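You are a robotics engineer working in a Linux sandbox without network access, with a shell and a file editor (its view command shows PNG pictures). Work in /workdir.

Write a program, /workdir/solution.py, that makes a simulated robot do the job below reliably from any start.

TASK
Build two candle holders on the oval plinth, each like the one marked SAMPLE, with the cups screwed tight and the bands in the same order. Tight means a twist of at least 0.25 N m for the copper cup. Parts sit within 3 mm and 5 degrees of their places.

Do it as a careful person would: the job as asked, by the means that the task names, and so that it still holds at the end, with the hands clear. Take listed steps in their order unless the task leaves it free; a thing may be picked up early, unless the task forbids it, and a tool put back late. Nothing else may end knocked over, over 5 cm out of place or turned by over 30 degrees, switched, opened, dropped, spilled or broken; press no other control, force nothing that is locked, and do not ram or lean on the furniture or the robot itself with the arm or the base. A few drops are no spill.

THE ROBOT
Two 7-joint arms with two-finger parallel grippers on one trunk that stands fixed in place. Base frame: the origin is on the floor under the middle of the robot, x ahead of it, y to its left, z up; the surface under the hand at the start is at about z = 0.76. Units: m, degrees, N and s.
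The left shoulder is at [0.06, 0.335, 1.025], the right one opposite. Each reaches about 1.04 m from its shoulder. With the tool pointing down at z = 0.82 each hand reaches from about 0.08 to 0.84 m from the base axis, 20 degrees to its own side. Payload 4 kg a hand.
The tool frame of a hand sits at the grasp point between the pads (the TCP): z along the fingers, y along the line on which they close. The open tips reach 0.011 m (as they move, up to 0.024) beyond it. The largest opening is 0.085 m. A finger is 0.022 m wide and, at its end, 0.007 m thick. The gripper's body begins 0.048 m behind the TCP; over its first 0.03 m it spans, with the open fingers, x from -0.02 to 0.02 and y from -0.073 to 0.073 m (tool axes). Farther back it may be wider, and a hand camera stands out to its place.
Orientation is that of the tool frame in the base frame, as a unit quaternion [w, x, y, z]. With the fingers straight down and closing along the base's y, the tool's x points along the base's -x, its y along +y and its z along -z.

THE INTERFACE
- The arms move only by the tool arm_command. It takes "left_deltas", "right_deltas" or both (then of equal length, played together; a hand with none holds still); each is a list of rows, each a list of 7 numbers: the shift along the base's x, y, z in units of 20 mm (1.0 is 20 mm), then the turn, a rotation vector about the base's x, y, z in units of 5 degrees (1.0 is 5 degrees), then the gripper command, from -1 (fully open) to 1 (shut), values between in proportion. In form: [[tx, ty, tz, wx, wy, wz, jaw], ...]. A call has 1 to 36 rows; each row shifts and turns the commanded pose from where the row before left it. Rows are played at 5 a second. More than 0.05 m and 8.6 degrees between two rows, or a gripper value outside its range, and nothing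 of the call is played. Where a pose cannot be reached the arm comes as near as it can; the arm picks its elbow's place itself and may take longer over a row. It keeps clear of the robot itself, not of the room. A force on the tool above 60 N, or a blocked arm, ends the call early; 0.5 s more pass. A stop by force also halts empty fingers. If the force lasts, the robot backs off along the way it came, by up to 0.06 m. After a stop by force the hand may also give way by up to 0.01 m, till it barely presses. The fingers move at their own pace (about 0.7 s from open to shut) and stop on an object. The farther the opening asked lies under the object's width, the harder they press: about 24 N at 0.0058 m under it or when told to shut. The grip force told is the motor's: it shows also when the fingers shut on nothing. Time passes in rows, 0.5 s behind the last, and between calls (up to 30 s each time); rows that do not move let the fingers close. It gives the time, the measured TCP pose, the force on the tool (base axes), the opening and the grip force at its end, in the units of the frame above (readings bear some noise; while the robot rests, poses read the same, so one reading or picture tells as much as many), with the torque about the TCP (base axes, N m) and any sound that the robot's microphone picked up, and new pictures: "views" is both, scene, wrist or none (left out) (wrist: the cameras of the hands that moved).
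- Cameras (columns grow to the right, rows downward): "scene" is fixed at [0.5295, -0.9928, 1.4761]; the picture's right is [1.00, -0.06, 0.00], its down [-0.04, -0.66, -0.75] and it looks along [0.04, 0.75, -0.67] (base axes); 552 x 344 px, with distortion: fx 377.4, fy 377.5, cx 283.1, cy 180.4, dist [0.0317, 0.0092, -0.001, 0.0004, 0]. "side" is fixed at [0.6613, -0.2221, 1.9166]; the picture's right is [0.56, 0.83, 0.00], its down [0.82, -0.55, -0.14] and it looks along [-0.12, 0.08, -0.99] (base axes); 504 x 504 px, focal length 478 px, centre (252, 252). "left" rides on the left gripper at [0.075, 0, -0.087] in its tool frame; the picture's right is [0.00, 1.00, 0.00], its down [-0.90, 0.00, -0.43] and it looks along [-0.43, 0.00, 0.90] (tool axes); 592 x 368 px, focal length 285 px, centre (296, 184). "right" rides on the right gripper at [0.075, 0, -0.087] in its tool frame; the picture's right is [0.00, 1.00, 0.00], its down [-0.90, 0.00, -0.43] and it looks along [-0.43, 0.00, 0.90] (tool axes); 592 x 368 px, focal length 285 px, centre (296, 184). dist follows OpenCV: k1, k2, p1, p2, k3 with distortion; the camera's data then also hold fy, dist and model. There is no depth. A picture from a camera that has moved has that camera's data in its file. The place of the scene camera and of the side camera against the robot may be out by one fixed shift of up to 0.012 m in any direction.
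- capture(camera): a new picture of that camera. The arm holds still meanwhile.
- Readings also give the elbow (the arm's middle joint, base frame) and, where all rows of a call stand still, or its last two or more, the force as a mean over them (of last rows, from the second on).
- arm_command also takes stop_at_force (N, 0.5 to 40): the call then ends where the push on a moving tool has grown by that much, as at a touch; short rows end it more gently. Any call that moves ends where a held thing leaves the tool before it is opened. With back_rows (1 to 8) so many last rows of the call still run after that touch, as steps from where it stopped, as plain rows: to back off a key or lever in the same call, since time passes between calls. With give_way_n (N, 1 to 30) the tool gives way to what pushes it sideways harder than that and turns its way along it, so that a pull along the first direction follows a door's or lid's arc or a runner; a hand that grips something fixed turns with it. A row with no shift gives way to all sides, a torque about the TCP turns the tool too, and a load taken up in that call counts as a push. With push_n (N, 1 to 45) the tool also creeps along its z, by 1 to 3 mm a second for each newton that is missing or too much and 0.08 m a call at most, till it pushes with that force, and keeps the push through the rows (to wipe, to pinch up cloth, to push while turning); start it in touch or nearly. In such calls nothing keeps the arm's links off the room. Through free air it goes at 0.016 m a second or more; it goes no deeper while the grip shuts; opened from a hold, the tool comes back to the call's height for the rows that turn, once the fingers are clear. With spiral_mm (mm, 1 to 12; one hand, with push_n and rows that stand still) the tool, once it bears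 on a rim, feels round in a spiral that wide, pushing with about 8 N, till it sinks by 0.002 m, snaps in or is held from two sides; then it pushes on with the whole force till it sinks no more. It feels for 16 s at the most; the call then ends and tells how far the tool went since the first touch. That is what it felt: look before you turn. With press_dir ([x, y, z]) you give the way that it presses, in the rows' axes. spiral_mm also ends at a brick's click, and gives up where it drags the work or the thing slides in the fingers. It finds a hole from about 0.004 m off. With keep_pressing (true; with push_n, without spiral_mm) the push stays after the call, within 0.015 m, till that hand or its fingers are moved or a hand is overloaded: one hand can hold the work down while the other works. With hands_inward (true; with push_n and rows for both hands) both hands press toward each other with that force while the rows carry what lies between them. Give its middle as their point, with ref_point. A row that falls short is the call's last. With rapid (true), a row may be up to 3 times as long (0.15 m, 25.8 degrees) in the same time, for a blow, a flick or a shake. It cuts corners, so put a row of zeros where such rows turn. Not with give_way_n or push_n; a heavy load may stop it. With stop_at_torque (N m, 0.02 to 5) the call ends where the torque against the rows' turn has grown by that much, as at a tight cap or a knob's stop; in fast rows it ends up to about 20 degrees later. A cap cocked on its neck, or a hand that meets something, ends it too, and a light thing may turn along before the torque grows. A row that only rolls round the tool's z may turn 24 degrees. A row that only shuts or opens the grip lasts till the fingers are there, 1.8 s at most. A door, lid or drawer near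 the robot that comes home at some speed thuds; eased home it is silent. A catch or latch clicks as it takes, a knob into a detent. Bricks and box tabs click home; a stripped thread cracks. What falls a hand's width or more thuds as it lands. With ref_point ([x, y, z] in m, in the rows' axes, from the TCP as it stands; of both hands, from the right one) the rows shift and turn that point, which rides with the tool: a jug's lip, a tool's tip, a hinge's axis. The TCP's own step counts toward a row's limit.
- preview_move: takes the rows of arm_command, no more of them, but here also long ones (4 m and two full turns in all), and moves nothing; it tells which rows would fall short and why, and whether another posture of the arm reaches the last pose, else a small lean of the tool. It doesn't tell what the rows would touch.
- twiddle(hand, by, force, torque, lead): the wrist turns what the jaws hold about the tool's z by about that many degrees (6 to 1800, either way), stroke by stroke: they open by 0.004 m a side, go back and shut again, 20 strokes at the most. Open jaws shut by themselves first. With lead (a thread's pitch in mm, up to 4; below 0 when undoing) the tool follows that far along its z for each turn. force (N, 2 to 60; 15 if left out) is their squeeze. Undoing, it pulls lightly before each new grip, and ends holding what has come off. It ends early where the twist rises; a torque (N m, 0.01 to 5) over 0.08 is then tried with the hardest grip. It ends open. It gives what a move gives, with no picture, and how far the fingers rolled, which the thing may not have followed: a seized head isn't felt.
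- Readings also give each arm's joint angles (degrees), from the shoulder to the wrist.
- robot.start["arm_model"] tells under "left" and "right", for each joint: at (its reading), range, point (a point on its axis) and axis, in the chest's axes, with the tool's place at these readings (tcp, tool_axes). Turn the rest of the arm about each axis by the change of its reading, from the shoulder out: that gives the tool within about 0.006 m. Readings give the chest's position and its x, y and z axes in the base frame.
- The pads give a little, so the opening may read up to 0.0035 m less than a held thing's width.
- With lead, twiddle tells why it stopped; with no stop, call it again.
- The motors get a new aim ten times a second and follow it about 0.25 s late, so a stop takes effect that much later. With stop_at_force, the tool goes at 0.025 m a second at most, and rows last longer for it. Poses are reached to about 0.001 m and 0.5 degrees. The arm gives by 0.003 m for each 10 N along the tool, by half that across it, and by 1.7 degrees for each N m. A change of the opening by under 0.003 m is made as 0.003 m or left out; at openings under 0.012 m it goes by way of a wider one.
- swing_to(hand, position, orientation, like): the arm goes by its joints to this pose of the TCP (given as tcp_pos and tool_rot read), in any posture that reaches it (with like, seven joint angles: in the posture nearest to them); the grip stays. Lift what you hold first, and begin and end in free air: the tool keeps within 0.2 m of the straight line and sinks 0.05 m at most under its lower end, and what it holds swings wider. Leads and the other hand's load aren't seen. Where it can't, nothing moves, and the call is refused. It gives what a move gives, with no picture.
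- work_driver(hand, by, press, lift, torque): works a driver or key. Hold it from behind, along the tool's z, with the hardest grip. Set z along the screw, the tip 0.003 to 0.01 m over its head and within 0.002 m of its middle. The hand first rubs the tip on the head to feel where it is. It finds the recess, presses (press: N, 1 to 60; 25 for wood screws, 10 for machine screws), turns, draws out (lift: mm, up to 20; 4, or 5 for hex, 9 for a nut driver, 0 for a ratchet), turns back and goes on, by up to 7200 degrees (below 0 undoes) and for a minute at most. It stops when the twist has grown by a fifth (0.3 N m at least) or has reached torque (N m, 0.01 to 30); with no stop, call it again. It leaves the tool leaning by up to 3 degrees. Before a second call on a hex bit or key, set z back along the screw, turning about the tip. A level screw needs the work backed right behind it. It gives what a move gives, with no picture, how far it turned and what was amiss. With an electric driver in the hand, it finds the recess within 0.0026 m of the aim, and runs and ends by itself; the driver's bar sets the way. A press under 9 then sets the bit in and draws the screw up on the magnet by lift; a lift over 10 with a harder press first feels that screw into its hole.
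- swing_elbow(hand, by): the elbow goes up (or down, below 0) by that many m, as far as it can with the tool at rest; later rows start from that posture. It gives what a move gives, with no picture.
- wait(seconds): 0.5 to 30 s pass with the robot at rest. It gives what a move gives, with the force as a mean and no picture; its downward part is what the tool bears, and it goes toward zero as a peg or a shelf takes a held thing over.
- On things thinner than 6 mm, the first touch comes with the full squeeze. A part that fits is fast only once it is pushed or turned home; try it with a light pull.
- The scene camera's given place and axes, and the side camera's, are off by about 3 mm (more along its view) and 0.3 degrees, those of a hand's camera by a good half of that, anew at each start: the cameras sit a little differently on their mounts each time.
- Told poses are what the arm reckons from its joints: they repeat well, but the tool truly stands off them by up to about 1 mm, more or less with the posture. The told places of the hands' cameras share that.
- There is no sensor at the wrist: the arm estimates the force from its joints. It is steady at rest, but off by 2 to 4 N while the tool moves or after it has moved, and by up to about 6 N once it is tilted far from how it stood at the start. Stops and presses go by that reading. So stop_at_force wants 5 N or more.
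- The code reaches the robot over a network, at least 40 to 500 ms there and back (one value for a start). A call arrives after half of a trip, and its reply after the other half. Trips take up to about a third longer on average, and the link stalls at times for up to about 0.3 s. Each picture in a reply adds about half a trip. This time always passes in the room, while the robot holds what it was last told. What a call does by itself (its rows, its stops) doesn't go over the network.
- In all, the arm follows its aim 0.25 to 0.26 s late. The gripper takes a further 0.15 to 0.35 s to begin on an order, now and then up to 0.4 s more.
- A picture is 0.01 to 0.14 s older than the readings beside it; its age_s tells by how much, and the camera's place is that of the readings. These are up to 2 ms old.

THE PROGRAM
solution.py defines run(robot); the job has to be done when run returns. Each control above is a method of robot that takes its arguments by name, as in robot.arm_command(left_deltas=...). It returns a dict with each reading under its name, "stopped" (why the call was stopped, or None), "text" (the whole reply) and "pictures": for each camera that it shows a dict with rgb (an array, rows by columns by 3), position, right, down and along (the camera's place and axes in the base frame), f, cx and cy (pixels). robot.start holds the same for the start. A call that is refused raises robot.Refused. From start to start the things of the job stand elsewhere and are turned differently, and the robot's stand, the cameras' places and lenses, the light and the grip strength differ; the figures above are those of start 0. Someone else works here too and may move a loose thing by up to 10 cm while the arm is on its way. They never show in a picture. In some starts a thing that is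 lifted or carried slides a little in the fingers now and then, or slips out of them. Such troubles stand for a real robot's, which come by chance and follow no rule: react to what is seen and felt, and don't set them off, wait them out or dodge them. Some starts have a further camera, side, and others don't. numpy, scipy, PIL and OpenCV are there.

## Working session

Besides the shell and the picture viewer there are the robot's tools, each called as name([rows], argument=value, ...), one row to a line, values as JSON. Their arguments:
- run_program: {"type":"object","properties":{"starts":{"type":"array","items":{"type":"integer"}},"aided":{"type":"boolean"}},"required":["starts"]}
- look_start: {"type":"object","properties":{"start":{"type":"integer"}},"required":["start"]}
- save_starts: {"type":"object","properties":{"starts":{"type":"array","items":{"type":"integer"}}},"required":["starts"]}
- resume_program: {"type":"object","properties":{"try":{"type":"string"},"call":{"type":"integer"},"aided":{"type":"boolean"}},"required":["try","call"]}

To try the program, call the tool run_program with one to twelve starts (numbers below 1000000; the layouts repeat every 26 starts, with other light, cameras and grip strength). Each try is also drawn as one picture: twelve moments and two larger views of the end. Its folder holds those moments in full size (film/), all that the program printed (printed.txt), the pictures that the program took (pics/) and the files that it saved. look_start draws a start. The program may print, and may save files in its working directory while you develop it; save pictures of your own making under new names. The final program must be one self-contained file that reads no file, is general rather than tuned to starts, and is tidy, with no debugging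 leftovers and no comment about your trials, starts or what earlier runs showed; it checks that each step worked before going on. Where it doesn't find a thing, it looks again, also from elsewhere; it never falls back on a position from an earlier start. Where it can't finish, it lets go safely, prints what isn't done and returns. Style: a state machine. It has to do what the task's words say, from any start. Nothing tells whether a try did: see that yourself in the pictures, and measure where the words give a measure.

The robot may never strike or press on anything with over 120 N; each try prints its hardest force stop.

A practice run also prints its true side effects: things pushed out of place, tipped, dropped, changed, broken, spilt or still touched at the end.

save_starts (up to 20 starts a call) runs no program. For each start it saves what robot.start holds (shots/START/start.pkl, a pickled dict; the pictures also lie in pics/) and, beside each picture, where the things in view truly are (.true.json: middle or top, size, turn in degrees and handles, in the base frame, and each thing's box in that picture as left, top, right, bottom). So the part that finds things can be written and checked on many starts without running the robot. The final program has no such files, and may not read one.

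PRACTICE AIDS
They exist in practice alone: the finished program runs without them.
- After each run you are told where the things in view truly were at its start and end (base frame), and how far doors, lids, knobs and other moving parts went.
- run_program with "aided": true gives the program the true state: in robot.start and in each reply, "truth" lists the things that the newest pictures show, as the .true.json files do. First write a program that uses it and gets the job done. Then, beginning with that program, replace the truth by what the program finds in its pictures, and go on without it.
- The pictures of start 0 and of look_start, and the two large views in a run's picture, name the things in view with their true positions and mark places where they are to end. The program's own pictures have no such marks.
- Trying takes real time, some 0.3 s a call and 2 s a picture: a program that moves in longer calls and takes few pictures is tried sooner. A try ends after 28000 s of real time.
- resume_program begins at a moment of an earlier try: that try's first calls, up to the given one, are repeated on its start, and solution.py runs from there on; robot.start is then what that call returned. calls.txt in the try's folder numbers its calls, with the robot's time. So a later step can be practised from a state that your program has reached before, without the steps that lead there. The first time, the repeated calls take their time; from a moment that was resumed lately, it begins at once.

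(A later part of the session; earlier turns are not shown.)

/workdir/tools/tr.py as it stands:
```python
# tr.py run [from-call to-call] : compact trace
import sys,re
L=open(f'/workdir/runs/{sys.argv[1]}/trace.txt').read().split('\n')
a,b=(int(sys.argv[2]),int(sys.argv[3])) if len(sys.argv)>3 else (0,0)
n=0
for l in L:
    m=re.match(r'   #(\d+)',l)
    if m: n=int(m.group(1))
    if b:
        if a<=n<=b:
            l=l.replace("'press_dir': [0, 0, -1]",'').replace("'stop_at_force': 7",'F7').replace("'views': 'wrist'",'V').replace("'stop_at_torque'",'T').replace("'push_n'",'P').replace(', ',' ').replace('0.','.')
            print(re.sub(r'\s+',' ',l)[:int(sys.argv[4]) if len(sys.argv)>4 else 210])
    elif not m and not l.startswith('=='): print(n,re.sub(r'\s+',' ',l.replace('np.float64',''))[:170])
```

```bash
cd /workdir && python3 tools/tr.py 027_start1028 | head -70
```

```text
15  parts [('pink band', [0.461, 0.209], 0.88, ''), ('candle', [0.447, -0.113], 0.88, ''), ('candle', [0.512, -0.212], 0.87, ''), ('foot', [0.483, 0.089], 0.86, ''), ('foot'
19  move right foot [0.4828 0.0886 0.7593] -> [ 0.5989 -0.0058 0.776 ] tilt 0 rolls 0 0 cost 1.94 None cpu 0.4
21  fit pick foot p [0.4834 0.0887 0.7591] moved [-0.5 0.2 -0.2] tilt 0.0 sup 0.73
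26  fit see_hold foot p [ 0.5597 -0.0288 0.8419] moved [ 0.3 0.6 -0.1] tilt 0.1 sup 0.65
26  fit see_hold foot p [ 0.5604 -0.0283 0.8444] moved [-0.7 -0. -0.6] tilt 1.6 sup 0.71
26  fit see_hold foot p [ 0.5588 -0.0293 0.8418] moved [0.3 0.6 0.6] tilt 8.3 sup 0.83
26  fit see_holder plinth p [ 0.5977 -0.0606 0.7602] moved [-0.4 0.2 0.2] tilt 0.0 sup 0.83
30  fit see_hold foot p [ 0.5996 -0.0052 0.8186] moved [0.2 0.2 0.3] tilt 0.2 sup 0.71
30  fit see_hold foot p [ 0.5997 -0.0052 0.8174] moved [0.3 0.2 0.1] tilt 2.0 sup 0.78
30  fit see_hold foot p [ 0.5998 -0.0051 0.8177] moved [-0.1 -0.1 0.2] tilt 3.1 sup 0.81
34  fit see_hold foot p [ 0.5614 -0.029 0.8431] moved [-0. -0. 0.] tilt 0.2 sup 0.79
34  fit see_hold foot p [ 0.5614 -0.0289 0.8431] moved [-0. -0. 0.] tilt 0.2 sup 0.80
34  fit see_hold foot p [ 0.5614 -0.0289 0.8431] moved [-0. 0. 0.] tilt 0.3 sup 0.79
34  fit see_holder plinth p [ 0.5984 -0.0611 0.7603] moved [-0.2 -0.5 0. ] tilt 0.0 sup 0.86
38  fit see_hold foot p [ 0.6009 -0.005 0.8179] moved [0.1 0. 0.3] tilt 0.1 sup 0.72
38  fit see_hold foot p [ 0.6009 -0.005 0.8165] moved [ 0.1 0.1 -0.1] tilt 1.7 sup 0.78
38  fit see_hold foot p [ 0.6011 -0.0049 0.8168] moved [-0.3 -0.2 -0.9] tilt 2.8 sup 0.80
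42  fit see_hold foot p [ 0.5622 -0.0302 0.8432] moved [-0.1 0. -0.1] tilt 0.1 sup 0.77
42  fit see_hold foot p [ 0.5621 -0.0302 0.8431] moved [-0.1 -0. -0.2] tilt 0.1 sup 0.77
42  fit see_hold foot p [ 0.5621 -0.0302 0.8431] moved [-0.1 -0. -0.2] tilt 0.1 sup 0.77
42  fit see_holder plinth p [ 0.5985 -0.0611 0.7603] moved [ 0. -0. 0.1] tilt 0.0 sup 0.86
46  fit see_hold foot p [ 0.6022 -0.0052 0.8191] moved [0. 0.1 0.2] tilt 0.4 sup 0.72
46  fit see_hold foot p [ 0.6022 -0.0053 0.8176] moved [ 0. -0. -0.3] tilt 2.0 sup 0.79
46  fit see_hold foot p [ 0.6023 -0.0052 0.8179] moved [-0.3 -0.2 -1.1] tilt 3.1 sup 0.82
50  fit see_hold foot p [ 0.5626 -0.0303 0.8432] moved [-0.1 -0.1 -0.1] tilt 0.2 sup 0.62
50  fit see_hold foot p [ 0.563 -0.0299 0.8453] moved [0.3 0.3 0. ] tilt 0.4 sup 0.69
50  fit see_hold foot p [ 0.5624 -0.0302 0.844 ] moved [0.3 0.3 0.8] tilt 3.2 sup 0.79
50  fit see_holder plinth p [ 0.5991 -0.0604 0.7601] moved [-0.4 -0.3 -0.2] tilt 0.0 sup 0.85
54  fit see_hold foot p [ 0.6018 -0.0046 0.8196] moved [0.2 0. 0.1] tilt 0.1 sup 0.66
54  fit see_hold foot p [ 0.6017 -0.0046 0.8181] moved [ 0.1 -0. -0.4] tilt 1.3 sup 0.76
54  fit see_hold foot p [ 0.602 -0.0045 0.8187] moved [-0.2 -0.2 -0.9] tilt 2.9 sup 0.79
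58  fit see_hold foot p [ 0.5633 -0.0291 0.8439] moved [-0.2 0.1 0.6] tilt 0.2 sup 0.64
58  fit see_hold foot p [ 0.5636 -0.0288 0.8451] moved [ 0.2 0.3 -0.1] tilt 0.5 sup 0.70
58  fit see_hold foot p [ 0.5632 -0.0291 0.8442] moved [0.3 0.4 1. ] tilt 3.0 sup 0.77
58  fit see_holder plinth p [ 0.599 -0.0606 0.7603] moved [-0.1 -0.3 0.2] tilt 0.0 sup 0.84
62  fit see_hold foot p [ 0.601 -0.0054 0.8199] moved [ 0.3 -0.1 0.1] tilt 0.1 sup 0.66
62  fit see_hold foot p [ 0.6008 -0.0055 0.8184] moved [ 0.1 -0.1 -0.3] tilt 1.2 sup 0.74
62  fit see_hold foot p [ 0.6022 -0.0045 0.822 ] moved [-0.2 -0.2 -0.2] tilt 8.1 sup 0.76
66  fit see_hold foot p [ 0.563 -0.03 0.8433] moved [-0.1 0.1 0.1] tilt 0.0 sup 0.76
66  fit see_hold foot p [ 0.563 -0.03 0.8434] moved [-0.1 0.1 0.1] tilt 0.1 sup 0.76
66  fit see_hold foot p [ 0.563 -0.03 0.8434] moved [-0.1 0.1 0.1] tilt 0.2 sup 0.76
66  fit see_holder plinth p [ 0.5981 -0.0611 0.7602] moved [ 0.1 0.5 -0.2] tilt 0.0 sup 0.87
70  fit see_hold foot p [ 0.6006 -0.006 0.8203] moved [0.1 0. 0.1] tilt 0.1 sup 0.69
70  fit see_hold foot p [ 0.6005 -0.0061 0.8188] moved [-0. -0.1 -0.4] tilt 1.5 sup 0.77
70  fit see_hold foot p [ 0.6007 -0.006 0.8192] moved [-0.4 -0.3 -1.1] tilt 2.8 sup 0.79
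74  fit see_hold foot p [ 0.5616 -0.0298 0.8441] moved [-0.2 0.1 0.4] tilt 0.3 sup 0.66
74  fit see_hold foot p [ 0.5619 -0.0296 0.8453] moved [0.1 0.3 0.7] tilt 0.2 sup 0.72
74  fit see_hold foot p [ 0.5614 -0.0299 0.8444] moved [0.3 0.4 0.9] tilt 2.6 sup 0.79
74  fit see_holder plinth p [ 0.5979 -0.0622 0.7603] moved [-0.2 -0.1 0.1] tilt 0.0 sup 0.84
78  fit see_hold foot p [ 0.6004 -0.0076 0.8204] moved [ 0.2 -0.1 0.1] tilt 0.3 sup 0.68
78  fit see_hold foot p [ 0.6004 -0.0078 0.8189] moved [ 0.1 -0.2 -0.3] tilt 1.2 sup 0.75
78  fit see_hold foot p [ 0.6006 -0.0076 0.8195] moved [-0.2 -0.4 -0.9] tilt 2.6 sup 0.78
81 !! put_on Trouble("the foot doesn't go on")
96  parts [('candle', [0.447, -0.112], 0.9, ''), ('candle', [0.512, -0.211], 0.9, ''), ('foot', [0.446, -0.342], 0.87, ''), ('pink band', [0.462, 0.209], 0.86, ''), ('pink b
102  fit find_fallen foot p [0.4831 0.089 0.7602] moved [0.4 0.5 0.2] tilt 0.3 sup 0.87
102  fit find_fallen foot p [0.4762 0.083 0.7765] moved [-1.5 0.5 0.5] tilt 8.3 sup 0.38
102  fit find_fallen foot p [0.4831 0.089 0.7602] moved [0.4 0.5 0.1] tilt 0.3 sup 0.87
102  fit find_fallen foot p [0.4827 0.089 0.7601] moved [ 2. -0.5 3.7] tilt 25.1 sup 0.67
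102  fit find_fallen foot p [0.4802 0.0878 0.7545] moved [0.7 1.2 2.1] tilt 20.2 sup 0.58
102  fit find_fallen foot p [0.4835 0.0869 0.7563] moved [0.7 2.2 3.9] tilt 21.3 sup 0.59
102  fit find_fallen foot p [0.4835 0.0889 0.7598] moved [-1.7 1.5 3.5] tilt 13.5 sup 0.68
102  fit find_fallen foot p [0.4834 0.0892 0.76 ] moved [-2.8 -1.5 4.6] tilt 4.8 sup 0.81
102  fit find_fallen foot p [0.4834 0.0894 0.7599] moved [ 0.5 0. -1.5] tilt 25.6 sup 0.66
102  fit find_fallen foot p [0.4829 0.0894 0.7603] moved [ 0.3 -0. 0.9] tilt 25.0 sup 0.66
102  fit find_fallen foot p [0.4831 0.0889 0.7604] moved [-1. 0.4 -0.7] tilt 63.5 sup 0.46
102  fit find_fallen foot p [0.4826 0.0889 0.7617] moved [-0.4 0.4 -0.3] tilt 58.5 sup 0.54
102  fit find_fallen foot p [0.4815 0.086 0.7619] moved [-0.2 0.5 -0.2] tilt 59.4 sup 0.46
102  fit find_fallen foot p [0.483 0.0857 0.76 ] moved [-0.7 -0.2 -1. ] tilt 58.4 sup 0.50
102  fit find_fallen foot p [0.4841 0.0874 0.7642] moved [-0.7 -0. 1.2] tilt 57.7 sup 0.47
102  fit find_fallen foot p [0.4881 0.0855 0.7566] moved [-1.1 1.7 0.6] tilt 56.0 sup 0.40Traceback (most recent call last):
  File "/workdir/tools/tr.py", line 13, in <module>
    elif not m and not l.startswith('=='): print(n,re.sub(r'\s+',' ',l.replace('np.float64',''))[:170])
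                                           ~~~~~^^^^^^^^^^^^^^^^^^^^^^^^^^^^^^^^^^^^^^^^^^^^^^^^^^^^^^^
BrokenPipeError: [Errno 32] Broken pipe
```

```bash
cd /workdir && python3 tools/tr.py 027_start1014 0 40 230 | cut -c1-900 | head -90; grep -n "parts" runs/027_start1014/trace.txt | cut -c1-1500
```

```text
== get_ready 
 #1 t=1 l n=1 p [.4185 .1905 1.0725] F [.3 .4 -.2] T [-.05 .06 .01] gap .0852 q [-3 12 -30 89 6 80 152] 
 #2 swing_to ('left' [-21.7 16.0 2.7 85.0 -.7 79.0 1.4] None)
 #3 t=10 r n=1 p [.4175 -.1929 1.0943] F [.4 -.2 .8] T [.05 .05 .01] gap .0852 q [-17 15 -50 86 11 84 147] 
 #4 swing_to ('right' [-24.5 16.2 -.9 84.7 .1 79.3 .7] None)
== survey 
 #5 t=19 l n=1 p [.45 .4999 1.0602] F [-.8 .6 1.1] T [-.23 -.12 -.11] gap .0852 q [-22 16 3 85 -1 79 1] 
 #6 t=24 l n=22 {V} p [.5598 .1991 1.039] F [-1.6 .6 .8] T [-.21 -.07 -.1] gap .0852 q [12 14 -10 98 16 46 -30] 
 #7 t=28 l n=9 {V} p [.6194 .2008 1.0389] F [-3.4 .4 2.0] T [-.09 .02 -.06] gap .0852 q [37 14 18 120 116 15 -132] 
 #8 t=33 l n=17 {V} p [.5599 .4202 1.0388] F [-.9 -.4 .5] T [-.11 -.05 -.09] gap .0852 q [-40 14 -33 100 5 43 7] 
 #9 t=36 l n=11 p [.4493 .5003 1.0606] F [-.1 -1.1 1.2] T [.18 .0 -.12] gap .0852 q [-40 18 -23 84 7 80 -5] 
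 #10 t=37 r n=1 p [.4497 -.5 1.0602] F [1.8 1.0 .7] T [-.09 .35 -.06] gap .0852 q [-24 16 -1 85 0 79 1] 
 #11 t=44 r n=33 {V} p [.56 -.0008 1.0386] F [1.4 .6 2.5] T [-.1 .33 -.15] gap .0852 q [34 28 -12 78 28 59 -56] 
 #12 t=46 r n=8 {V} p [.6196 -.0011 1.0393] F [2.4 .9 .7] T [.01 .36 -.18] gap .0852 q [60 28 20 99 69 30 -101] 
 #13 t=51 r n=17 {V} p [.5592 -.2186 1.0392] F [2.0 -.6 .5] T [.19 .38 -.04] gap .0852 q [15 13 -3 99 12 44 -24] 
 #14 t=54 r n=8 {V} p [.6193 -.22 1.0388] F [2.7 -.6 -1.1] T [.07 .15 -.03] gap .0852 q [74 26 74 122 62 -14 -83] 
 #15 t=58 r n=18 {V} p [.5598 -.4501 1.0396] F [2.8 .4 -.2] T [.11 .33 .01] gap .0852 q [35 24 75 101 134 -58 -125] 
 parts [('candle' [.566 -.603] .93 '') ('candle' [.613 .04] .84 '') ('foot' [.567 -.345] .77 '') ('foot' [.6 .23] .76 '') ('silver band' [.514 .261] .75 '') ('silver band' [.709 -.59] .74 '') ('silver band' [.596 .139] .73 '') ('c
== examine 
 #16 t=64 r n=4 p [.5598 -.45 1.0493] F [2.7 -.8 -.8] T [.28 .23 -.02] gap .0852 q [35 24 76 99 135 -59 -126] 
 #17 t=71 r n=31 {V} p [.681 -.0145 .8753] F [2.7 -.1 1.7] T [.01 .45 -.01] gap .0852 q [34 66 34 28 150 -89 -52] 
 #18 t=76 r n=36 {V} p [.6854 -.0261 .8747] F [2.7 .4 -.5] T [-.05 .34 .0] gap .0852 q [40 76 94 30 94 -103 -176] [('right hand out of reach approached as far as the arm can' 'row 21 (row 21: joint 7 at its end (1 is at the should
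!! examine Trouble('the right arm fell short')
== recover 
 #19 t=84 r n=35 p [.4491 -.4997 1.0612] F [1.9 2.3 .0] T [-.33 .38 .0] gap .0852 q [26 46 103 87 134 -102 -132] 
 #20 swing_to ('right' [-22.9 16.1 .9 84.8 -.1 79.1 .9] None)
== survey 
 #21 t=108 l n=1 p [.4495 .5001 1.0605] F [.1 -.7 .9] T [.11 .05 -.12] gap .0852 q [-40 18 -23 84 7 80 -5] 
 #22 t=113 l n=22 {V} p [.5597 .1992 1.0394] F [-1.2 -.5 .9] T [-.03 .0 -.09] gap .0852 q [-5 16 -32 97 26 48 -38] 
 #23 t=117 l n=17 {V} p [.5597 .4204 1.0386] F [-2.2 -1.2 1.7] T [.04 -.12 -.03] gap .0852 q [-41 15 -34 100 6 43 7] 
 #24 t=120 l n=11 p [.4501 .5006 1.0609] F [-1.1 -1.0 .1] T [.09 -.08 -.05] gap .0852 q [-43 18 -27 84 8 80 -7] 
 #25 t=120 r n=1 p [.4502 -.5004 1.0599] F [1.1 1.2 -.5] T [-.13 .23 .01] gap .0852 q [-23 16 1 85 0 79 1] 
 #26 t=128 r n=33 {V} p [.5605 .0018 1.0395] F [1.5 -.4 1.6] T [.14 .47 -.01] gap .0852 q [34 28 -13 78 28 59 -56] 
 #27 t=132 r n=17 {V} p [.5593 -.2202 1.039] F [3.6 1.2 -.3] T [-.09 .49 -.14] gap .0852 q [6 13 -13 99 15 44 -26] 
 #28 t=136 r n=17 {V} p [.5594 -.4507 1.039] F [1.7 -.6 1.7] T [.25 .53 .02] gap .0852 q [-26 13 -9 98 -7 44 21] 
 parts [('candle' [.566 -.602] .93 '') ('candle' [.613 .04] .87 '') ('foot' [.566 -.344] .79 '') ('foot' [.6 .23] .76 '') ('silver band' [.515 .261] .76 '') ('silver band' [.709 -.589] .75 '') ('silver band' [.596 .14] .71 '') ('s
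== examine 
 #29 t=140 r n=4 p [.5594 -.4508 1.0488] F [2.5 -1.3 .1] T [.39 .52 .01] gap .0852 q [-26 13 -9 97 -7 46 21] 
== examine 
 #30 t=142 r n=4 p [.5593 -.4509 1.0592] F [.9 -1.4 -2.0] T [.44 .15 .04] gap .0852 q [-26 12 -9 96 -7 48 20] 
 #31 t=149 r n=32 {V} p [.6796 -.0115 .8754] F [2.4 1.9 .4] T [-.25 .34 -.06] gap .0852 q [21 68 -34 26 31 90 112] 
 #32 t=156 r n=36 {V} p [.6886 -.0301 .8754] F [.8 .3 .9] T [-.04 .2 -.02] gap .0852 q [25 65 -4 28 4 87 -120] 
 fit find_fallen bead p [ .6932 -.0244 .7619] moved [ .7 -2.7 1.9] tilt 8.7 sup .74
 fit find_fallen bead p [ .6847 -.0175 .7748] moved [-.9 -.8 -1.2] tilt 4.3 sup .49
 fit find_fallen bead p [ .6907 -.0244 .7619] moved [-.8 -2.7 .4] tilt 8.3 sup .71
 fit find_fallen bead p [ .68 -.0218 .7628] moved [-1. -.1 -.1] tilt 32.3 sup .51
 fit find_fallen bead p [ .6865 -.0327 .7653] moved [ 2.5 -2.7 .4] tilt 34.8 sup .52
 fit find_fallen bead p [ .6955 -.0335 .7653] moved [ .7 -1.5 1.4] tilt 36.2 sup .57
 fit find_fallen bead p [ .7004 -.0259 .764 ] moved [-1. .1 -.9] tilt 26.9 sup .67
 fit find_fallen bead p [ .7041 -.0193 .7671] moved [ 2.6 -2. 2.2] tilt 37.4 sup .55
 fit find_fallen bead p [ .6931 -.0112 .7602] moved [-1.7 -.9 -2.7] tilt 25.1 sup .57
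 fit find_fallen bead p [ .6839 -.0136 .7625] moved [-1.2 -.3 -1.4] tilt 3.9 sup .51
 fit find_fallen bead p [ .6774 -.0202 .7692] moved [ .5 1.5 -1.7] tilt 64.6 sup .47
 fit find_fallen bead p [ .6787 -.0271 .7734] moved [-.4 2. -.6] tilt 57.7 sup .45
 fit find_fallen bead p [ .682 -.0316 .7742] moved [-2.1 1.9 .3] tilt 59.5 sup .45
 fit find_fallen bead p [ .69 -.0357 .7746] moved [ 1.7 1.4 -2.3] tilt 52.5 sup .50
 fit find_fallen bead p [ .6954 -.0356 .7754] moved [-1.5 .9 -1.6] tilt 53.6 sup .54
 fit find_fallen bead p [ .7024 -.0322 .7769] moved [-1.3 -.2 -1. ] tilt 57.8 sup .54
 fit find_fallen bead p [ .7085 -.0258 .77 ] moved [-1.3 .1 -2. ] tilt 55.2 sup .55
 fit find_fallen bead p [ .7095 -.02 .7684] moved [-.2 -1.6 -1.5] tilt 57.3 sup .51
 fit find_fallen bead p [ .7039 -.0068 .7717] moved [-1.7 1.5 -.2] tilt 59.5 sup .48
 fit find_fallen bead p [ .6997 -.0055 .7706] moved [ 1.8 -.8 -3.3] tilt 54.4 sup .56
 fit find_fallen bead p [ .6915 -.0145 .778 ] moved [1.2 .7 3. ] tilt 68.2 sup .51
 fit find_fallen bead p [ .6796 -.0092 .7753] moved [-1.5 -1.4 .3] tilt 61.1 sup .53
 fit find_fallen bead p [ .6726 -.0127 .7691] moved [-1.5 -1.5 1.2] tilt 63.8 sup .46
 fit find_fallen bead p [ .6756 -.0233 .7883] moved [. 1.4 1.8] tilt 95.9 sup .48
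 fit find_fallen bead p [ .6783 -.0335 .7772] moved [ 1.9 -3.3 -2.2] tilt 86.1 sup .51
 fit find_fallen bead p [ .6812 -.0367 .7835] moved [ 1.1 -1.9 3. ] tilt 92.3 sup .44
 fit find_fallen bead p [ .6895 -.0398 .7847] moved [ 3.4 -.7 3.2] tilt 10.9 sup .51
 fit find_fallen bead p [ .6944 -.0385 .78 ] moved [-.2 .1 1.6] tilt 9.7 sup .48
 fit find_fallen bead p [ .7008 -.039 .7875] moved [-.2 .2 .1] tilt 89.2 sup .47
 fit find_fallen bead p [ .7064 -.0325 .7913] moved [-. .6 1.9] tilt 93.7 sup .43
 fit find_fallen bead p [ .6968 -.0205 .7731] moved [-.5 .4 -1.3] tilt 87.5 sup .49
 fit find_fallen bead p [ .6961 -.0201 .7736] moved [-.2 .3 -.8] tilt 96.2 sup .47
 fit find_fallen bead p [ .6945 -.0182 .7776] moved [ .1 -1. .2] tilt 96.5 sup .58
 fit find_fallen bead p [ .6949 -.017 .7725] moved [-.1 .1 .1] tilt 92.3 sup .54
 fit find_fallen bead p [ .6923 -.0158 .7721] moved [ .7 -.1 -2.4] tilt 87.1 sup .53
 fit find_fallen bead p [ .6914 -.0159 .7718] moved [ 1.3 .3 -.6] tilt 88.4 sup .51
 fit find_fallen bead p [ .689 -.0174 .7718] moved [-.1 -.9 .3] tilt 98.5 sup .55
 fit find_fallen bead p [ .6878 -.0195 .7694] moved [ .4 -1.3 -2. ] tilt 87.6 sup .56
== examine 
== study_sample 
 #33 t=162 r n=20 {V} p [.6583 -.2417 .9593] F [3.5 .9 1.0] T [.19 .35 -.27] gap .0852 q [64 63 78 132 20 -57 -70] 
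== choose 
 #34 t=168 r n=23 p [.4504 -.5003 1.0601] F [3.3 .5 -.3] T [-.07 .62 -.02] gap .0852 q [27 36 89 87 144 -92 -143] 
 #35 swing_to ('right' [-22.0 16.1 2.2 84.8 -.5 79.1 1.3] None)
 #36 preview_move every row is in reach
 move left bead [ .6932 -.0244 .7619] -> [ .5978 -.0251 .76 ] tilt 0 rolls 34 30 cost .65 None cpu 1.8
== pick ('foot' -1)
 #37 t=191 l n=36 p [.6844 -.0057 .8606] F [-.5 1.1 1.0] T [-.22 -.07 .08] gap .0485 q [15 65 -39 40 32 75 23] 
18:  parts [('candle', [0.566, -0.603], 0.93, ''), ('candle', [0.613, 0.04], 0.84, ''), ('foot', [0.567, -0.345], 0.77, ''), ('foot', [0.6, 0.23], 0.76, ''), ('silver band', [0.514, 0.261], 0.75, ''), ('silver band', [0.709, -0.59], 0.74, ''), ('silver band', [0.596, 0.139], 0.73, ''), ('cup', [0.695, 0.119], 0.72, ''), ('silver band', [0.472, -0.485], 0.71, ''), ('pink band', [0.531, 0.026], 0.69, ''), ('black band', [0.522, -0.204], 0.69, ''), ('black band', [0.58, -0.463], 0.67, ''), ('cup', [0.702, -0.47], 0.66, 'L'), ('pink band', [0.661, -0.343], 0.62, ''), ('bead', [0.569, -0.087], 0.53, '')] plinth (array([ 0.6579, -0.1755,  0.7596]), -90.5, 0.73) sample (array([ 0.8013, -0.2405,  0.8389]), 0.78)
36:  parts [('candle', [0.566, -0.602], 0.93, ''), ('candle', [0.613, 0.04], 0.87, ''), ('foot', [0.566, -0.344], 0.79, ''), ('foot', [0.6, 0.23], 0.76, ''), ('silver band', [0.515, 0.261], 0.76, ''), ('silver band', [0.709, -0.589], 0.75, ''), ('silver band', [0.596, 0.14], 0.71, ''), ('silver band', [0.473, -0.484], 0.71, ''), ('cup', [0.695, 0.119], 0.7, ''), ('pink band', [0.531, 0.026], 0.68, ''), ('pink band', [0.66, -0.343], 0.67, ''), ('black band', [0.58, -0.463], 0.67, ''), ('black band', [0.522, -0.203], 0.66, ''), ('cup', [0.702, -0.469], 0.65, 'L'), ('bead', [0.568, -0.086], 0.51, '')] plinth (array([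 0.6578, -0.1751,  0.7603]), -90.6, 0.73) sample (array([ 0.8013, -0.2405,  0.8389]), 0.78)
281:  parts [('candle', [0.566, -0.603], 0.89, ''), ('candle', [0.614, 0.04], 0.88, ''), ('pink band', [0.661, -0.343], 0.75, ''), ('silver band', [0.515, 0.26], 0.75, ''), ('silver band', [0.596, 0.139], 0.74, ''), ('silver band', [0.71, -0.59], 0.74, ''), ('silver band', [0.473, -0.484], 0.72, ''), ('pink band', [0.531, 0.026], 0.69, ''), ('cup', [0.568, -0.301], 0.66, ''), ('black band', [0.58, -0.464], 0.64, ''), ('black band', [0.522, -0.203], 0.64, '')] plinth (array([ 0.6578, -0.1747,  0.7603]), -90.6, 0.68) sample (array([ 0.8013, -0.2405,  0.8389]), 0.78)
```

```bash
cd /workdir && python3 tools/tr.py 027_start1028 20 46 200 | grep -v "^ fit" | cut -c1-220; cat tools/dev.py | head -60; cat src/h_plan.py
```

```text
 #20 t=98 r n=36 p [.4803 .0545 .8551] F [2.3 -1.1 -.4] T [.1 .56 .34] gap .0711 q [34 47 -17 74 14 61 -9] 
 #21 t=100 r n=5 {V} p [.4819 .0865 .8294] F [-1.8 .8 .9] T [-.14 -.16 .21] gap .0711 q [36 51 -16 70 14 61 -9] 
 #22 t=101 r n=1 p [.4834 .0891 .8294] F [-.6 .0 -.6] T [.0 -.01 .12] gap .0711 q [37 51 -16 70 15 61 -9] 
 #23 t=102 r n=1 p [.4841 .0888 .8299] F [-.2 1.1 -.8] T [-.16 .06 .1] gap .0711 q [37 51 -16 69 14 61 -9] 
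 #24 t=104 r n=11 {F7} p [.4822 .0889 .779] F [.9 3.0 .0] T [-.55 .2 .02] gap .0711 q [36 55 -17 72 17 55 -10] 
 #25 t=106 r n=1 p [.4831 .0888 .7801] F [.6 .1 1.6] T [-.12 .1 -.05] gap .0552 q [36 55 -17 72 17 55 -11] 
== line_up ('foot' -1)
 #26 t=110 r n=15 {V} p [.5591 -.0292 .863] F [.0 1.8 -1.4] T [-.32 .02 .03] gap .0552 q [23 47 -15 71 12 64 -8] 
== put_on ('foot' -1)
 #27 t=111 r n=1 p [.5978 -.0076 .8636] F [-.1 -.5 -3.3] T [-.05 .07 .09] gap .0552 q [23 47 -15 71 13 55 -8] 
 #28 t=112 r n=2 p [.5973 -.0067 .85] F [2.6 1.3 -.1] T [-.35 .51 .15] gap .0552 q [23 48 -14 72 14 53 -9] 
 #29 t=113 r n=1 p [.5976 -.0069 .8516] F [2.1 1.1 -.4] T [-.34 .43 .09] gap .0552 q [23 48 -14 72 14 53 -9] 
 #30 t=116 r n=13 {V F7} p [.597 -.0068 .8394] F [.9 .1 -.9] T [.01 .22 .0] gap .0552 q [24 49 -14 73 14 52 -9] 
 #31 t=118 r n=15 {F7} p [.5973 -.0062 .8309] F [.6 -1.3 1.1] T [.12 .26 .08] gap .0552 q [24 50 -14 73 14 51 -9] row 6 (right hand): the force on the tool changed by as much as 
 #32 t=120 r n=12 {F7} p [.5973 -.0063 .8307] F [.3 .8 -.3] T [.11 .3 .07] gap .0552 q [24 50 -14 73 14 51 -9] row 3 (right hand): the force on the tool changed by as much as 
 #33 t=122 r n=8 p [.5973 -.0072 .8597] F [.3 1.7 -.6] T [-.32 .16 -.13] gap .0552 q [24 48 -14 72 13 54 -8] 
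== line_up ('foot' -1)
 #34 t=124 r n=7 {V} p [.5588 -.0305 .8639] F [1.3 2.3 -.4] T [-.43 .4 -.09] gap .0552 q [22 42 -15 82 13 49 -9] 
== put_on ('foot' -1)
 #35 t=125 r n=1 p [.598 -.0079 .8644] F [-.4 .4 -2.3] T [-.06 .13 -.01] gap .0552 q [23 47 -15 71 13 55 -8] 
 #36 t=126 r n=2 p [.5985 -.0074 .8497] F [1.3 1.1 -1.9] T [-.18 .3 .12] gap .0552 q [24 48 -14 72 13 53 -8] 
 #37 t=127 r n=1 p [.599 -.0085 .8522] F [.7 -1.2 -1.8] T [.13 .29 .15] gap .0552 q [23 48 -14 72 13 53 -8] 
 #38 t=130 r n=14 {V F7} p [.5983 -.0066 .8384] F [-.4 -1.0 -1.5] T [.0 .62 .23] gap .0552 q [24 49 -14 72 13 52 -8] 
 #39 t=132 r n=14 {F7} p [.5988 -.0067 .8304] F [1.5 .2 -2.3] T [.03 .35 .31] gap .0552 q [24 50 -14 72 13 51 -8] row 6 (right hand): the force on the tool changed by as much as 
 #40 t=133 r n=12 {F7} p [.5988 -.0067 .8302] F [.6 -.9 .2] T [.02 .39 .31] gap .0552 q [24 50 -14 72 13 51 -8] row 3 (right hand): the force on the tool changed by as much as 
 #41 t=136 r n=8 p [.5986 -.0061 .86] F [.7 1.2 -1.9] T [-.4 .33 .01] gap .0552 q [24 48 -14 71 13 54 -8] 
== line_up ('foot' -1)
 #42 t=138 r n=7 {V} p [.5596 -.0318 .8638] F [1.0 1.3 -.9] T [-.34 .43 .01] gap .0552 q [22 42 -14 82 13 49 -9] 
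== put_on ('foot' -1)
 #43 t=139 r n=1 p [.5998 -.0067 .8636] F [-2.9 1.3 -1.1] T [-.49 -.27 -.1] gap .0552 q [24 48 -14 70 12 55 -7] 
 #44 t=140 r n=2 p [.5995 -.0078 .8508] F [1.0 .3 -.6] T [-.33 .24 .12] gap .0552 q [24 48 -14 71 13 53 -7] 
 #45 t=140 r n=1 p [.5995 -.0076 .8506] F [1.0 -.6 -.8] T [-.18 .25 .1] gap .0552 q [24 48 -14 71 13 53 -8] 
 #46 t=144 r n=12 {V F7} p [.5994 -.0069 .8395] F [-.5 1.2 -.8] T [-.3 .0 .13] gap .0552 q [24 49 -13 73 13 51 -8] 
import pickle,glob,json,sys,os
G={}
for f in sorted(glob.glob('/workdir/src/[a-z]_*.py')):
    exec(compile(open(f).read(),f,'exec'),globals())
np.set_printoptions(precision=4,suppress=True,linewidth=200)
SHAPES.update({f'cup{n}':banded_cup(n) for n in range(5)})
def told(P): return Pose(P['position'],np.array([P['right'],P['down'],P['along']]).T)
def loadpic(path):
    P=json.load(open(path[:-4]+'.json')); P['rgb']=cv2.imread(path)[:,:,::-1].copy(); return P
def overlay(view,items,sc=4,box=None,pad=12,size=None):
    pts=[]
    for sh,pose in items:
        l,n=sh.outline(view,pose); pts.append(view.project(l))
    pts=np.vstack(pts)
    if box is None:
        if len(pts)==0: pts=np.array([[296,184.]])
        c=(pts.min(0)+pts.max(0))/2; r=(pts.max(0)-pts.min(0)).max()/2+pad; box=[c[0]-r,c[1]-r,c[0]+r,c[1]+r]
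    if size: sc=size/(box[2]-box[0])
    M=np.array([[sc,0,-box[0]*sc],[0,sc,-box[1]*sc]])
    im=cv2.warpAffine(view.rgb.astype(np.uint8),M,(int(round((box[2]-box[0])*sc)),int(round((box[3]-box[1])*sc))),flags=cv2.INTER_CUBIC)[:,:,::-1].copy()
    for p in pts: cv2.circle(im,tuple(np.round((p-box[:2])*sc*16).astype(int)),16,(0,255,0),-1,cv2.LINE_AA,4)
    return im
def tile(ims,cols,out='/workdir/view/a.png'):
    H=max(i.shape[0] for i in ims);W=max(i.shape[1] for i in ims)
    ims=[cv2.copyMakeBorder(i,0,H-i.shape[0],0,W-i.shape[1],0) for i in ims]
    while len(ims)%cols: ims.append(ims[0]*0)
    cv2.imwrite(out,np.vstack([np.hstack(ims[i:i+cols]) for i in range(0,len(ims),cols)]))
def label(im,t): cv2.putText(im,t,(3,14),0,0.45,(0,0,0),3); cv2.putText(im,t,(3,14),0,0.45,(0,255,255),1); return im
def slabs(gap):
    g=gap*500; t=tip_reach(gap)*1000
    S=[(11,[(g,t),(g+7,t),(g+7,t-37.5),(g,t-37.5)]),(7,[(g+7,t-11),(g+13,t-12),(g+14,t-38),(g+7,t-38)]),(13,[(g+2,t-38),(g+14,t-39),(g+33,t-50),(g+33,t-70),(g+2,t-48)]),(19.5,[(g+2,t-44),(g+12,t-50),(20,-80),(6,-76)])]
    return [np.array([[sx*w,sy*y,z] for y,z in pts for sx in (1,-1)])/1000 for w,pts in S for sy in (1,-1)]
def survey(s,run='012',tags=('survey',)):
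    L=pickle.load(open(f'/workdir/runs/{run}_start{s}/log.pkl','rb'))
    P={n:[e['pic'] for e in L if e['hand']==n and e['tag']=='survey'] for n in ('left','right')}
    M={n:find_mount(P[n]) for n in P}
    W={n:np.median(np.vstack([p['rgb'][:220:3,::3].reshape(-1,3) for p in P[n]]),0) for n in P}
    V=[View(e['pic'],Pose(*e['pose'])*M[e['hand']],W[e['hand']]).without([Pose(*e['pose']).apply(c) for c in slabs(e['gap'])]) for e in L if e['tag'] in tags]
    T={}
    for e in L:
        for t in e['truth'] or []: T[(t['name'],tuple(np.round(t['centre'],2)))]=t
    return V,list(T.values())
def runviews(run):
    L=pickle.load(open(f'/workdir/runs/{run}/log.pkl','rb')); V={}
    F=[f for f in glob.glob(f'/workdir/runs/{run}/pics/*.png') if ('left' in f or 'right' in f) and not os.path.basename(f).startswith('000_')]
    F.sort(key=lambda f:int(os.path.basename(f).split('_')[0]))
    C=[e['call'] for e in L if e['what']=='pic'] or [e['call'] for e in L if e['what']=='truth']
    files=dict(zip(C,F[len(F)-len(C):] if 'resum' in run else F))
    def get(call):
        if call not in V:
            e=[e for e in L if e['what']=='view' and e['call']==call][0]
            P=dict(rgb=cv2.imread(files[call])[:,:,::-1].copy(),f=e['f'],cx=e['cx'],cy=e['cy']); T=Pose(*e['tool'])
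            V[call]=View(P,Pose(*e['cam']),e['white']).without([T.apply(c) for c in finger_links(e['gap'])]); V[call].tool=T; V[call].entry=e
        return V[call]
    return L,get
def fitviews(e,get): return [get(c).behind([Thing(k,Pose(p,R)) for k,p,R in e['blockers']]) for c in e['calls']]


# ---------------------------------------------------------------- the holders and the choice of grips

# For each kind of part: its width where it is gripped, and the height of the finger tips over its underside.
GRIPS = {"foot": (0.057, 0.001), "bead": (0.0345, 0.001), "cup": (0.049, 0.078),
         "band": (0.058, 0.0015), "candle": (0.034, 0.024)}
# Where a part that doesn't stand is gripped, along its axis.
PINCHES = {"foot": 0.002, "bead": 0.011, "cup": 0.068, "candle": 0.026}
# Heights over the table: of each part's underside in a holder, and of the top that it has to go over or into.
SEATS = {"foot": 0.016, "bead": 0.036, "cup": 0.058, "band": 0.094, "candle": 0.155}
ENTRIES = {"foot": 0.067, "bead": 0.067, "cup": 0.067, "band": 0.171, "candle": 0.171}
BAND_HEIGHT = 0.018
SPARE = 0.014
TILTS = {0: 0.0, 15: 0.4, 25: 1.0, 35: 3.0}
STEEP_TILTS = {45: 4.0, 55: 5.0}
RAISING_TILTS = {sign * tilt: cost for tilt, cost in {40: 0.3, 50: 0.0, 60: 0.4, 70: 2.0}.items() for sign in (1, -1)}
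FLIPPING_TILTS = {105: 3.0, 120: 3.0, 130: 3.5, 140: 4.0, -105: 3.5, -120: 5.0, -130: 8.0}
ROLLS = np.arange(-120, 166, 15)


def cheapest(moves):
    return min((move.cost for move in moves), default=np.inf)


class Step:
    """One part to go on one of the two rods (-1 or 1); it is begun once the part is on the holder."""

    def __init__(self, rod, kind, colour=None, place=0):
        self.rod, self.kind, self.colour = rod, kind, colour
        self.begun = self.done = False
        self.place, self.seat = place, SEATS[kind] + place * BAND_HEIGHT
        self.name = f"{colour} band" if colour else kind

    def pose(self, plinth):
        return Pose([*plinth.pose.apply(X * 0.055 * self.rod)[:2], TABLE + self.seat])

    def thing(self, plinth):
        return Thing(self.kind, self.pose(plinth), self.colour)


class Move:
    """How a hand takes a thing from start to end (poses of the thing); grip is the tool's pose in the thing's frame."""

    def __init__(self, hand, thing, grip, start, end, cost, sweep=None):
        self.hand, self.thing, self.grip, self.start, self.end = hand, thing, grip, start, end
        self.cost, self.sweep, self.first_grip = cost, sweep, grip
        self.width = GRIPS[thing.kind][0]

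    def stations(self, kind):
        """The tool poses that try the arm hardest."""
        start, end = self.start * self.grip, self.end * self.grip
        rise = max(TABLE + ENTRIES[kind] + 0.03 - self.end.p[2], 0.05) if self.builds else 0.05
        swept = [end.turned(turn(Z, yaw), self.end.p) for yaw in self.sweep or ()]
        return [start.shifted(0.06 * Z), start, end.shifted(rise * Z), end, *swept]

    @property
    def builds(self):
        return self.end.p[2] > TABLE + 0.01 and angle(self.end.axis, Z) < 45

    @property
    def slid(self):
        shift, spin = self.grip.distance(self.first_grip)
        return shift > 0.003 or spin > 3

    def load(self):
        """The hand and what it holds, with room for a slide, in the tool's frame."""
        cloud = self.thing.shape.cloud
        held = np.vstack([cloud, cloud - Z * self.thing.shape.height / 10])
        return np.vstack([hand_cloud(self.width), self.grip.inverse().apply(held)])


def grip_pose(kind, tilt, pinch=None):
    """The tool in a part's frame, leaning by tilt so that its camera rises."""
    width, low = GRIPS[kind]
    R = turn(Y, -tilt) @ np.diag([1.0, -1, -1])
    pinch = pinch or low + 0.011 * (abs(R[0, 2]) + abs(R[2, 2]))
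    return Pose(Z * pinch - R[:, 2] * (tip_reach(width) - 0.011), R)


def over(tool, height):
    """The tool pose that far up, by the way that keeps its fingers beside what they straddle."""
    up = Z - tool.R[2, 1] * tool.R[:, 1]
    return tool.shifted(up * height / up[2])


def viewpoint(seated, kind):
    """Where a held part waits, above and beside its place, for the camera to see both."""
    return seated.shifted(Z * (TABLE + ENTRIES[kind] + 0.016 - seated.p[2]) - 0.045 * seated.R[:, 0])


class Planner:
    """Weighs the ways to take up and set down a thing by reach and by the room left round the hand."""

    def __init__(self, hands, thing, others, clutter):
        self.hands, self.thing, self.others = hands, thing, others
        self.room, self.clutter = Room(others), Room([], clutter)
        self.cloud = hand_cloud(GRIPS[thing.kind][0] + SPARE)

    def cost(self, hand, tool, rise, room=None):
        strain = max(hand.strain(tool), hand.strain(tool.shifted(Z * rise)))
        if strain == np.inf or not ROLLS[0] - 5 < hand.roll(tool) < ROLLS[-1] + 10:
            return np.inf
        points = tool.apply(self.cloud)
        gap = min((room or self.room).clearance(points), tool.apply(BODY)[:, 2].min() - TABLE)
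        if gap < 0.002 or points[:, 2].min() < TABLE + 0.001:
            return np.inf
        crowding = 4 * ramp(gap, 0.016, 0.002) ** 2 + 2 * ramp(self.clutter.clearance(points), 0.012, 0) ** 2
        return 0.7 * strain + crowding + 0.3 * (hand.roll(tool) / 150) ** 2 + 0.8 * hand.shuns(tool)

    @staticmethod
    def turns(hand, p):
        """Upright poses at p, in clockwise order, over the wrist's range."""
        return [Pose(p, turn(Z, yaw)) for yaw in sorted(hand.outward(p) - hand.side * ROLLS, reverse=True)]

    def pick(self, hand, grip):
        """The best pose to give the thing's frame for this grip, and its cost."""
        starts = [self.thing.pose * Pose(R=turn(Z, yaw)) for yaw in range(0, 360, 15)]
        return min(((start, self.cost(hand, start * grip, 0.07) + 3 * abs(start.R[2, 1]))
                    for start in starts if abs(start.R[2, 1]) < 0.45), key=last_of)

    def grips(self):
        """The grips by which the thing can be stood on the table, each with a cost."""
        thing, grips = self.thing, []
        if thing.tilt < 60:
            room_below = 0.003 * Z * (not rest_pose(thing))
            grips += [(grip_pose(thing.kind, tilt).shifted(room_below), dislike)
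                      for tilt, dislike in (TILTS | STEEP_TILTS).items()]
        if thing.tilt > 35:
            tilts = RAISING_TILTS | (FLIPPING_TILTS if thing.kind == "foot" else {})
            grips += [(grip_pose(thing.kind, tilt, PINCHES[thing.kind]), dislike) for tilt, dislike in tilts.items()]
        return grips

    def effort(self):
        """The least cost of taking the thing up."""
        return min(self.pick(hand, grip)[1] + dislike for hand in self.hands for grip, dislike in self.grips())

    def release(self, grip):
        """The thing's pose over a spot as it is let go: standing, or, if held from below, about to tip onto its underside."""
        if grip.axis[2] < 0:
            return Pose()
        pose = Pose(R=turn(Y, 60 * np.sign(grip.axis[0])))
        points = np.vstack([self.thing.shape.cloud, grip.apply(self.cloud) - 0.01 * pose.R[2]])
        return pose.shifted(-pose.apply(points)[:, 2].min() * Z)

    def builds(self, step, seat):
        """Moves that bring the upright thing to its seat on a holder."""
        room = Room([thing for thing in self.others if apart(thing.pose.p, seat) > 0.01])
        rise = ENTRIES[step.kind] - step.seat + (0.06 if step.kind == "candle" else 0.03)
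        for hand in self.hands:
            ends = self.turns(hand, seat)
            for tilt, dislike in TILTS.items():
                grip = grip_pose(step.kind, tilt)
                start, cost = self.pick(hand, grip)
                if cost == np.inf:
                    continue
                costs = np.array([self.cost(hand, end * grip, rise, room) for end in ends])
                runs, count = ndimage.label(costs < 3)
                for run in range(1, count + 1):
                    fit_for = np.flatnonzero(runs == run)
                    if step.kind != "cup":
                        best = fit_for[np.argmin(costs[fit_for])]
                        yield Move(hand, self.thing, grip, start, ends[best], cost + costs[best] + dislike)
                        continue
                    for trim in (0, 1, 2):
                        arc = fit_for[trim:len(fit_for) - trim]
                        if len(arc) > 4:
                            best = arc[np.argmin(costs[arc[:-3]])]
                            total = cost + costs[arc].mean() + dislike + 8 / len(arc)
                            sweep = 15.0 * (best - arc[0]), 15.0 * (best - arc[-1])
                            yield Move(hand, self.thing, grip, start, ends[best], total, sweep)

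    def stagings(self, spots):
        """Moves that stand the thing upright on one of these spots, each given with a cost."""
        for hand in self.hands:
            for grip, dislike in self.grips():
                (start, cost), release = self.pick(hand, grip), self.release(grip)
                for spot, toll in spots if cost < np.inf else ():
                    ends = self.turns(hand, spot)
                    ends += [end * Pose(R=turn(Z, 180)) for end in ends[:5]]
                    ends = [end * release for end in ends]
                    end, more = min(((end, self.cost(hand, end * grip, 0.07)) for end in ends), key=last_of)
                    if more < np.inf:
                        yield Move(hand, self.thing, grip, start, end, cost + more + dislike + toll)

    def shifts(self, spots):
        """Moves that lay the thing on one of these spots, turned so that it can be stood up from there."""
        kind, places = self.thing.kind, []
        for spot, toll in spots:
            for toward in range(90, 271, 30):
                after = copy.copy(self)
                after.thing = Thing(kind, lying(kind, spot, toward))
                if self.room.clearance(after.thing.cloud) > 0.008:
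                    places.append((after.thing.pose, toll + after.effort()))
        for hand in self.hands:
            for tilt in (90, -90, 110, -110, 125, -125):
                grip = grip_pose(kind, tilt, PINCHES[kind] * 0.8)
                start, cost = self.pick(hand, grip)
                for place, toll in sorted(places, key=last_of)[:12] if cost < np.inf else ():
                    end = place * self.thing.pose.inverse() * start
                    total = cost + self.cost(hand, end * grip, 0.07) + toll + abs(tilt) / 90 + 2
                    if total < np.inf:
                        yield Move(hand, self.thing, grip, start, end, total)
```

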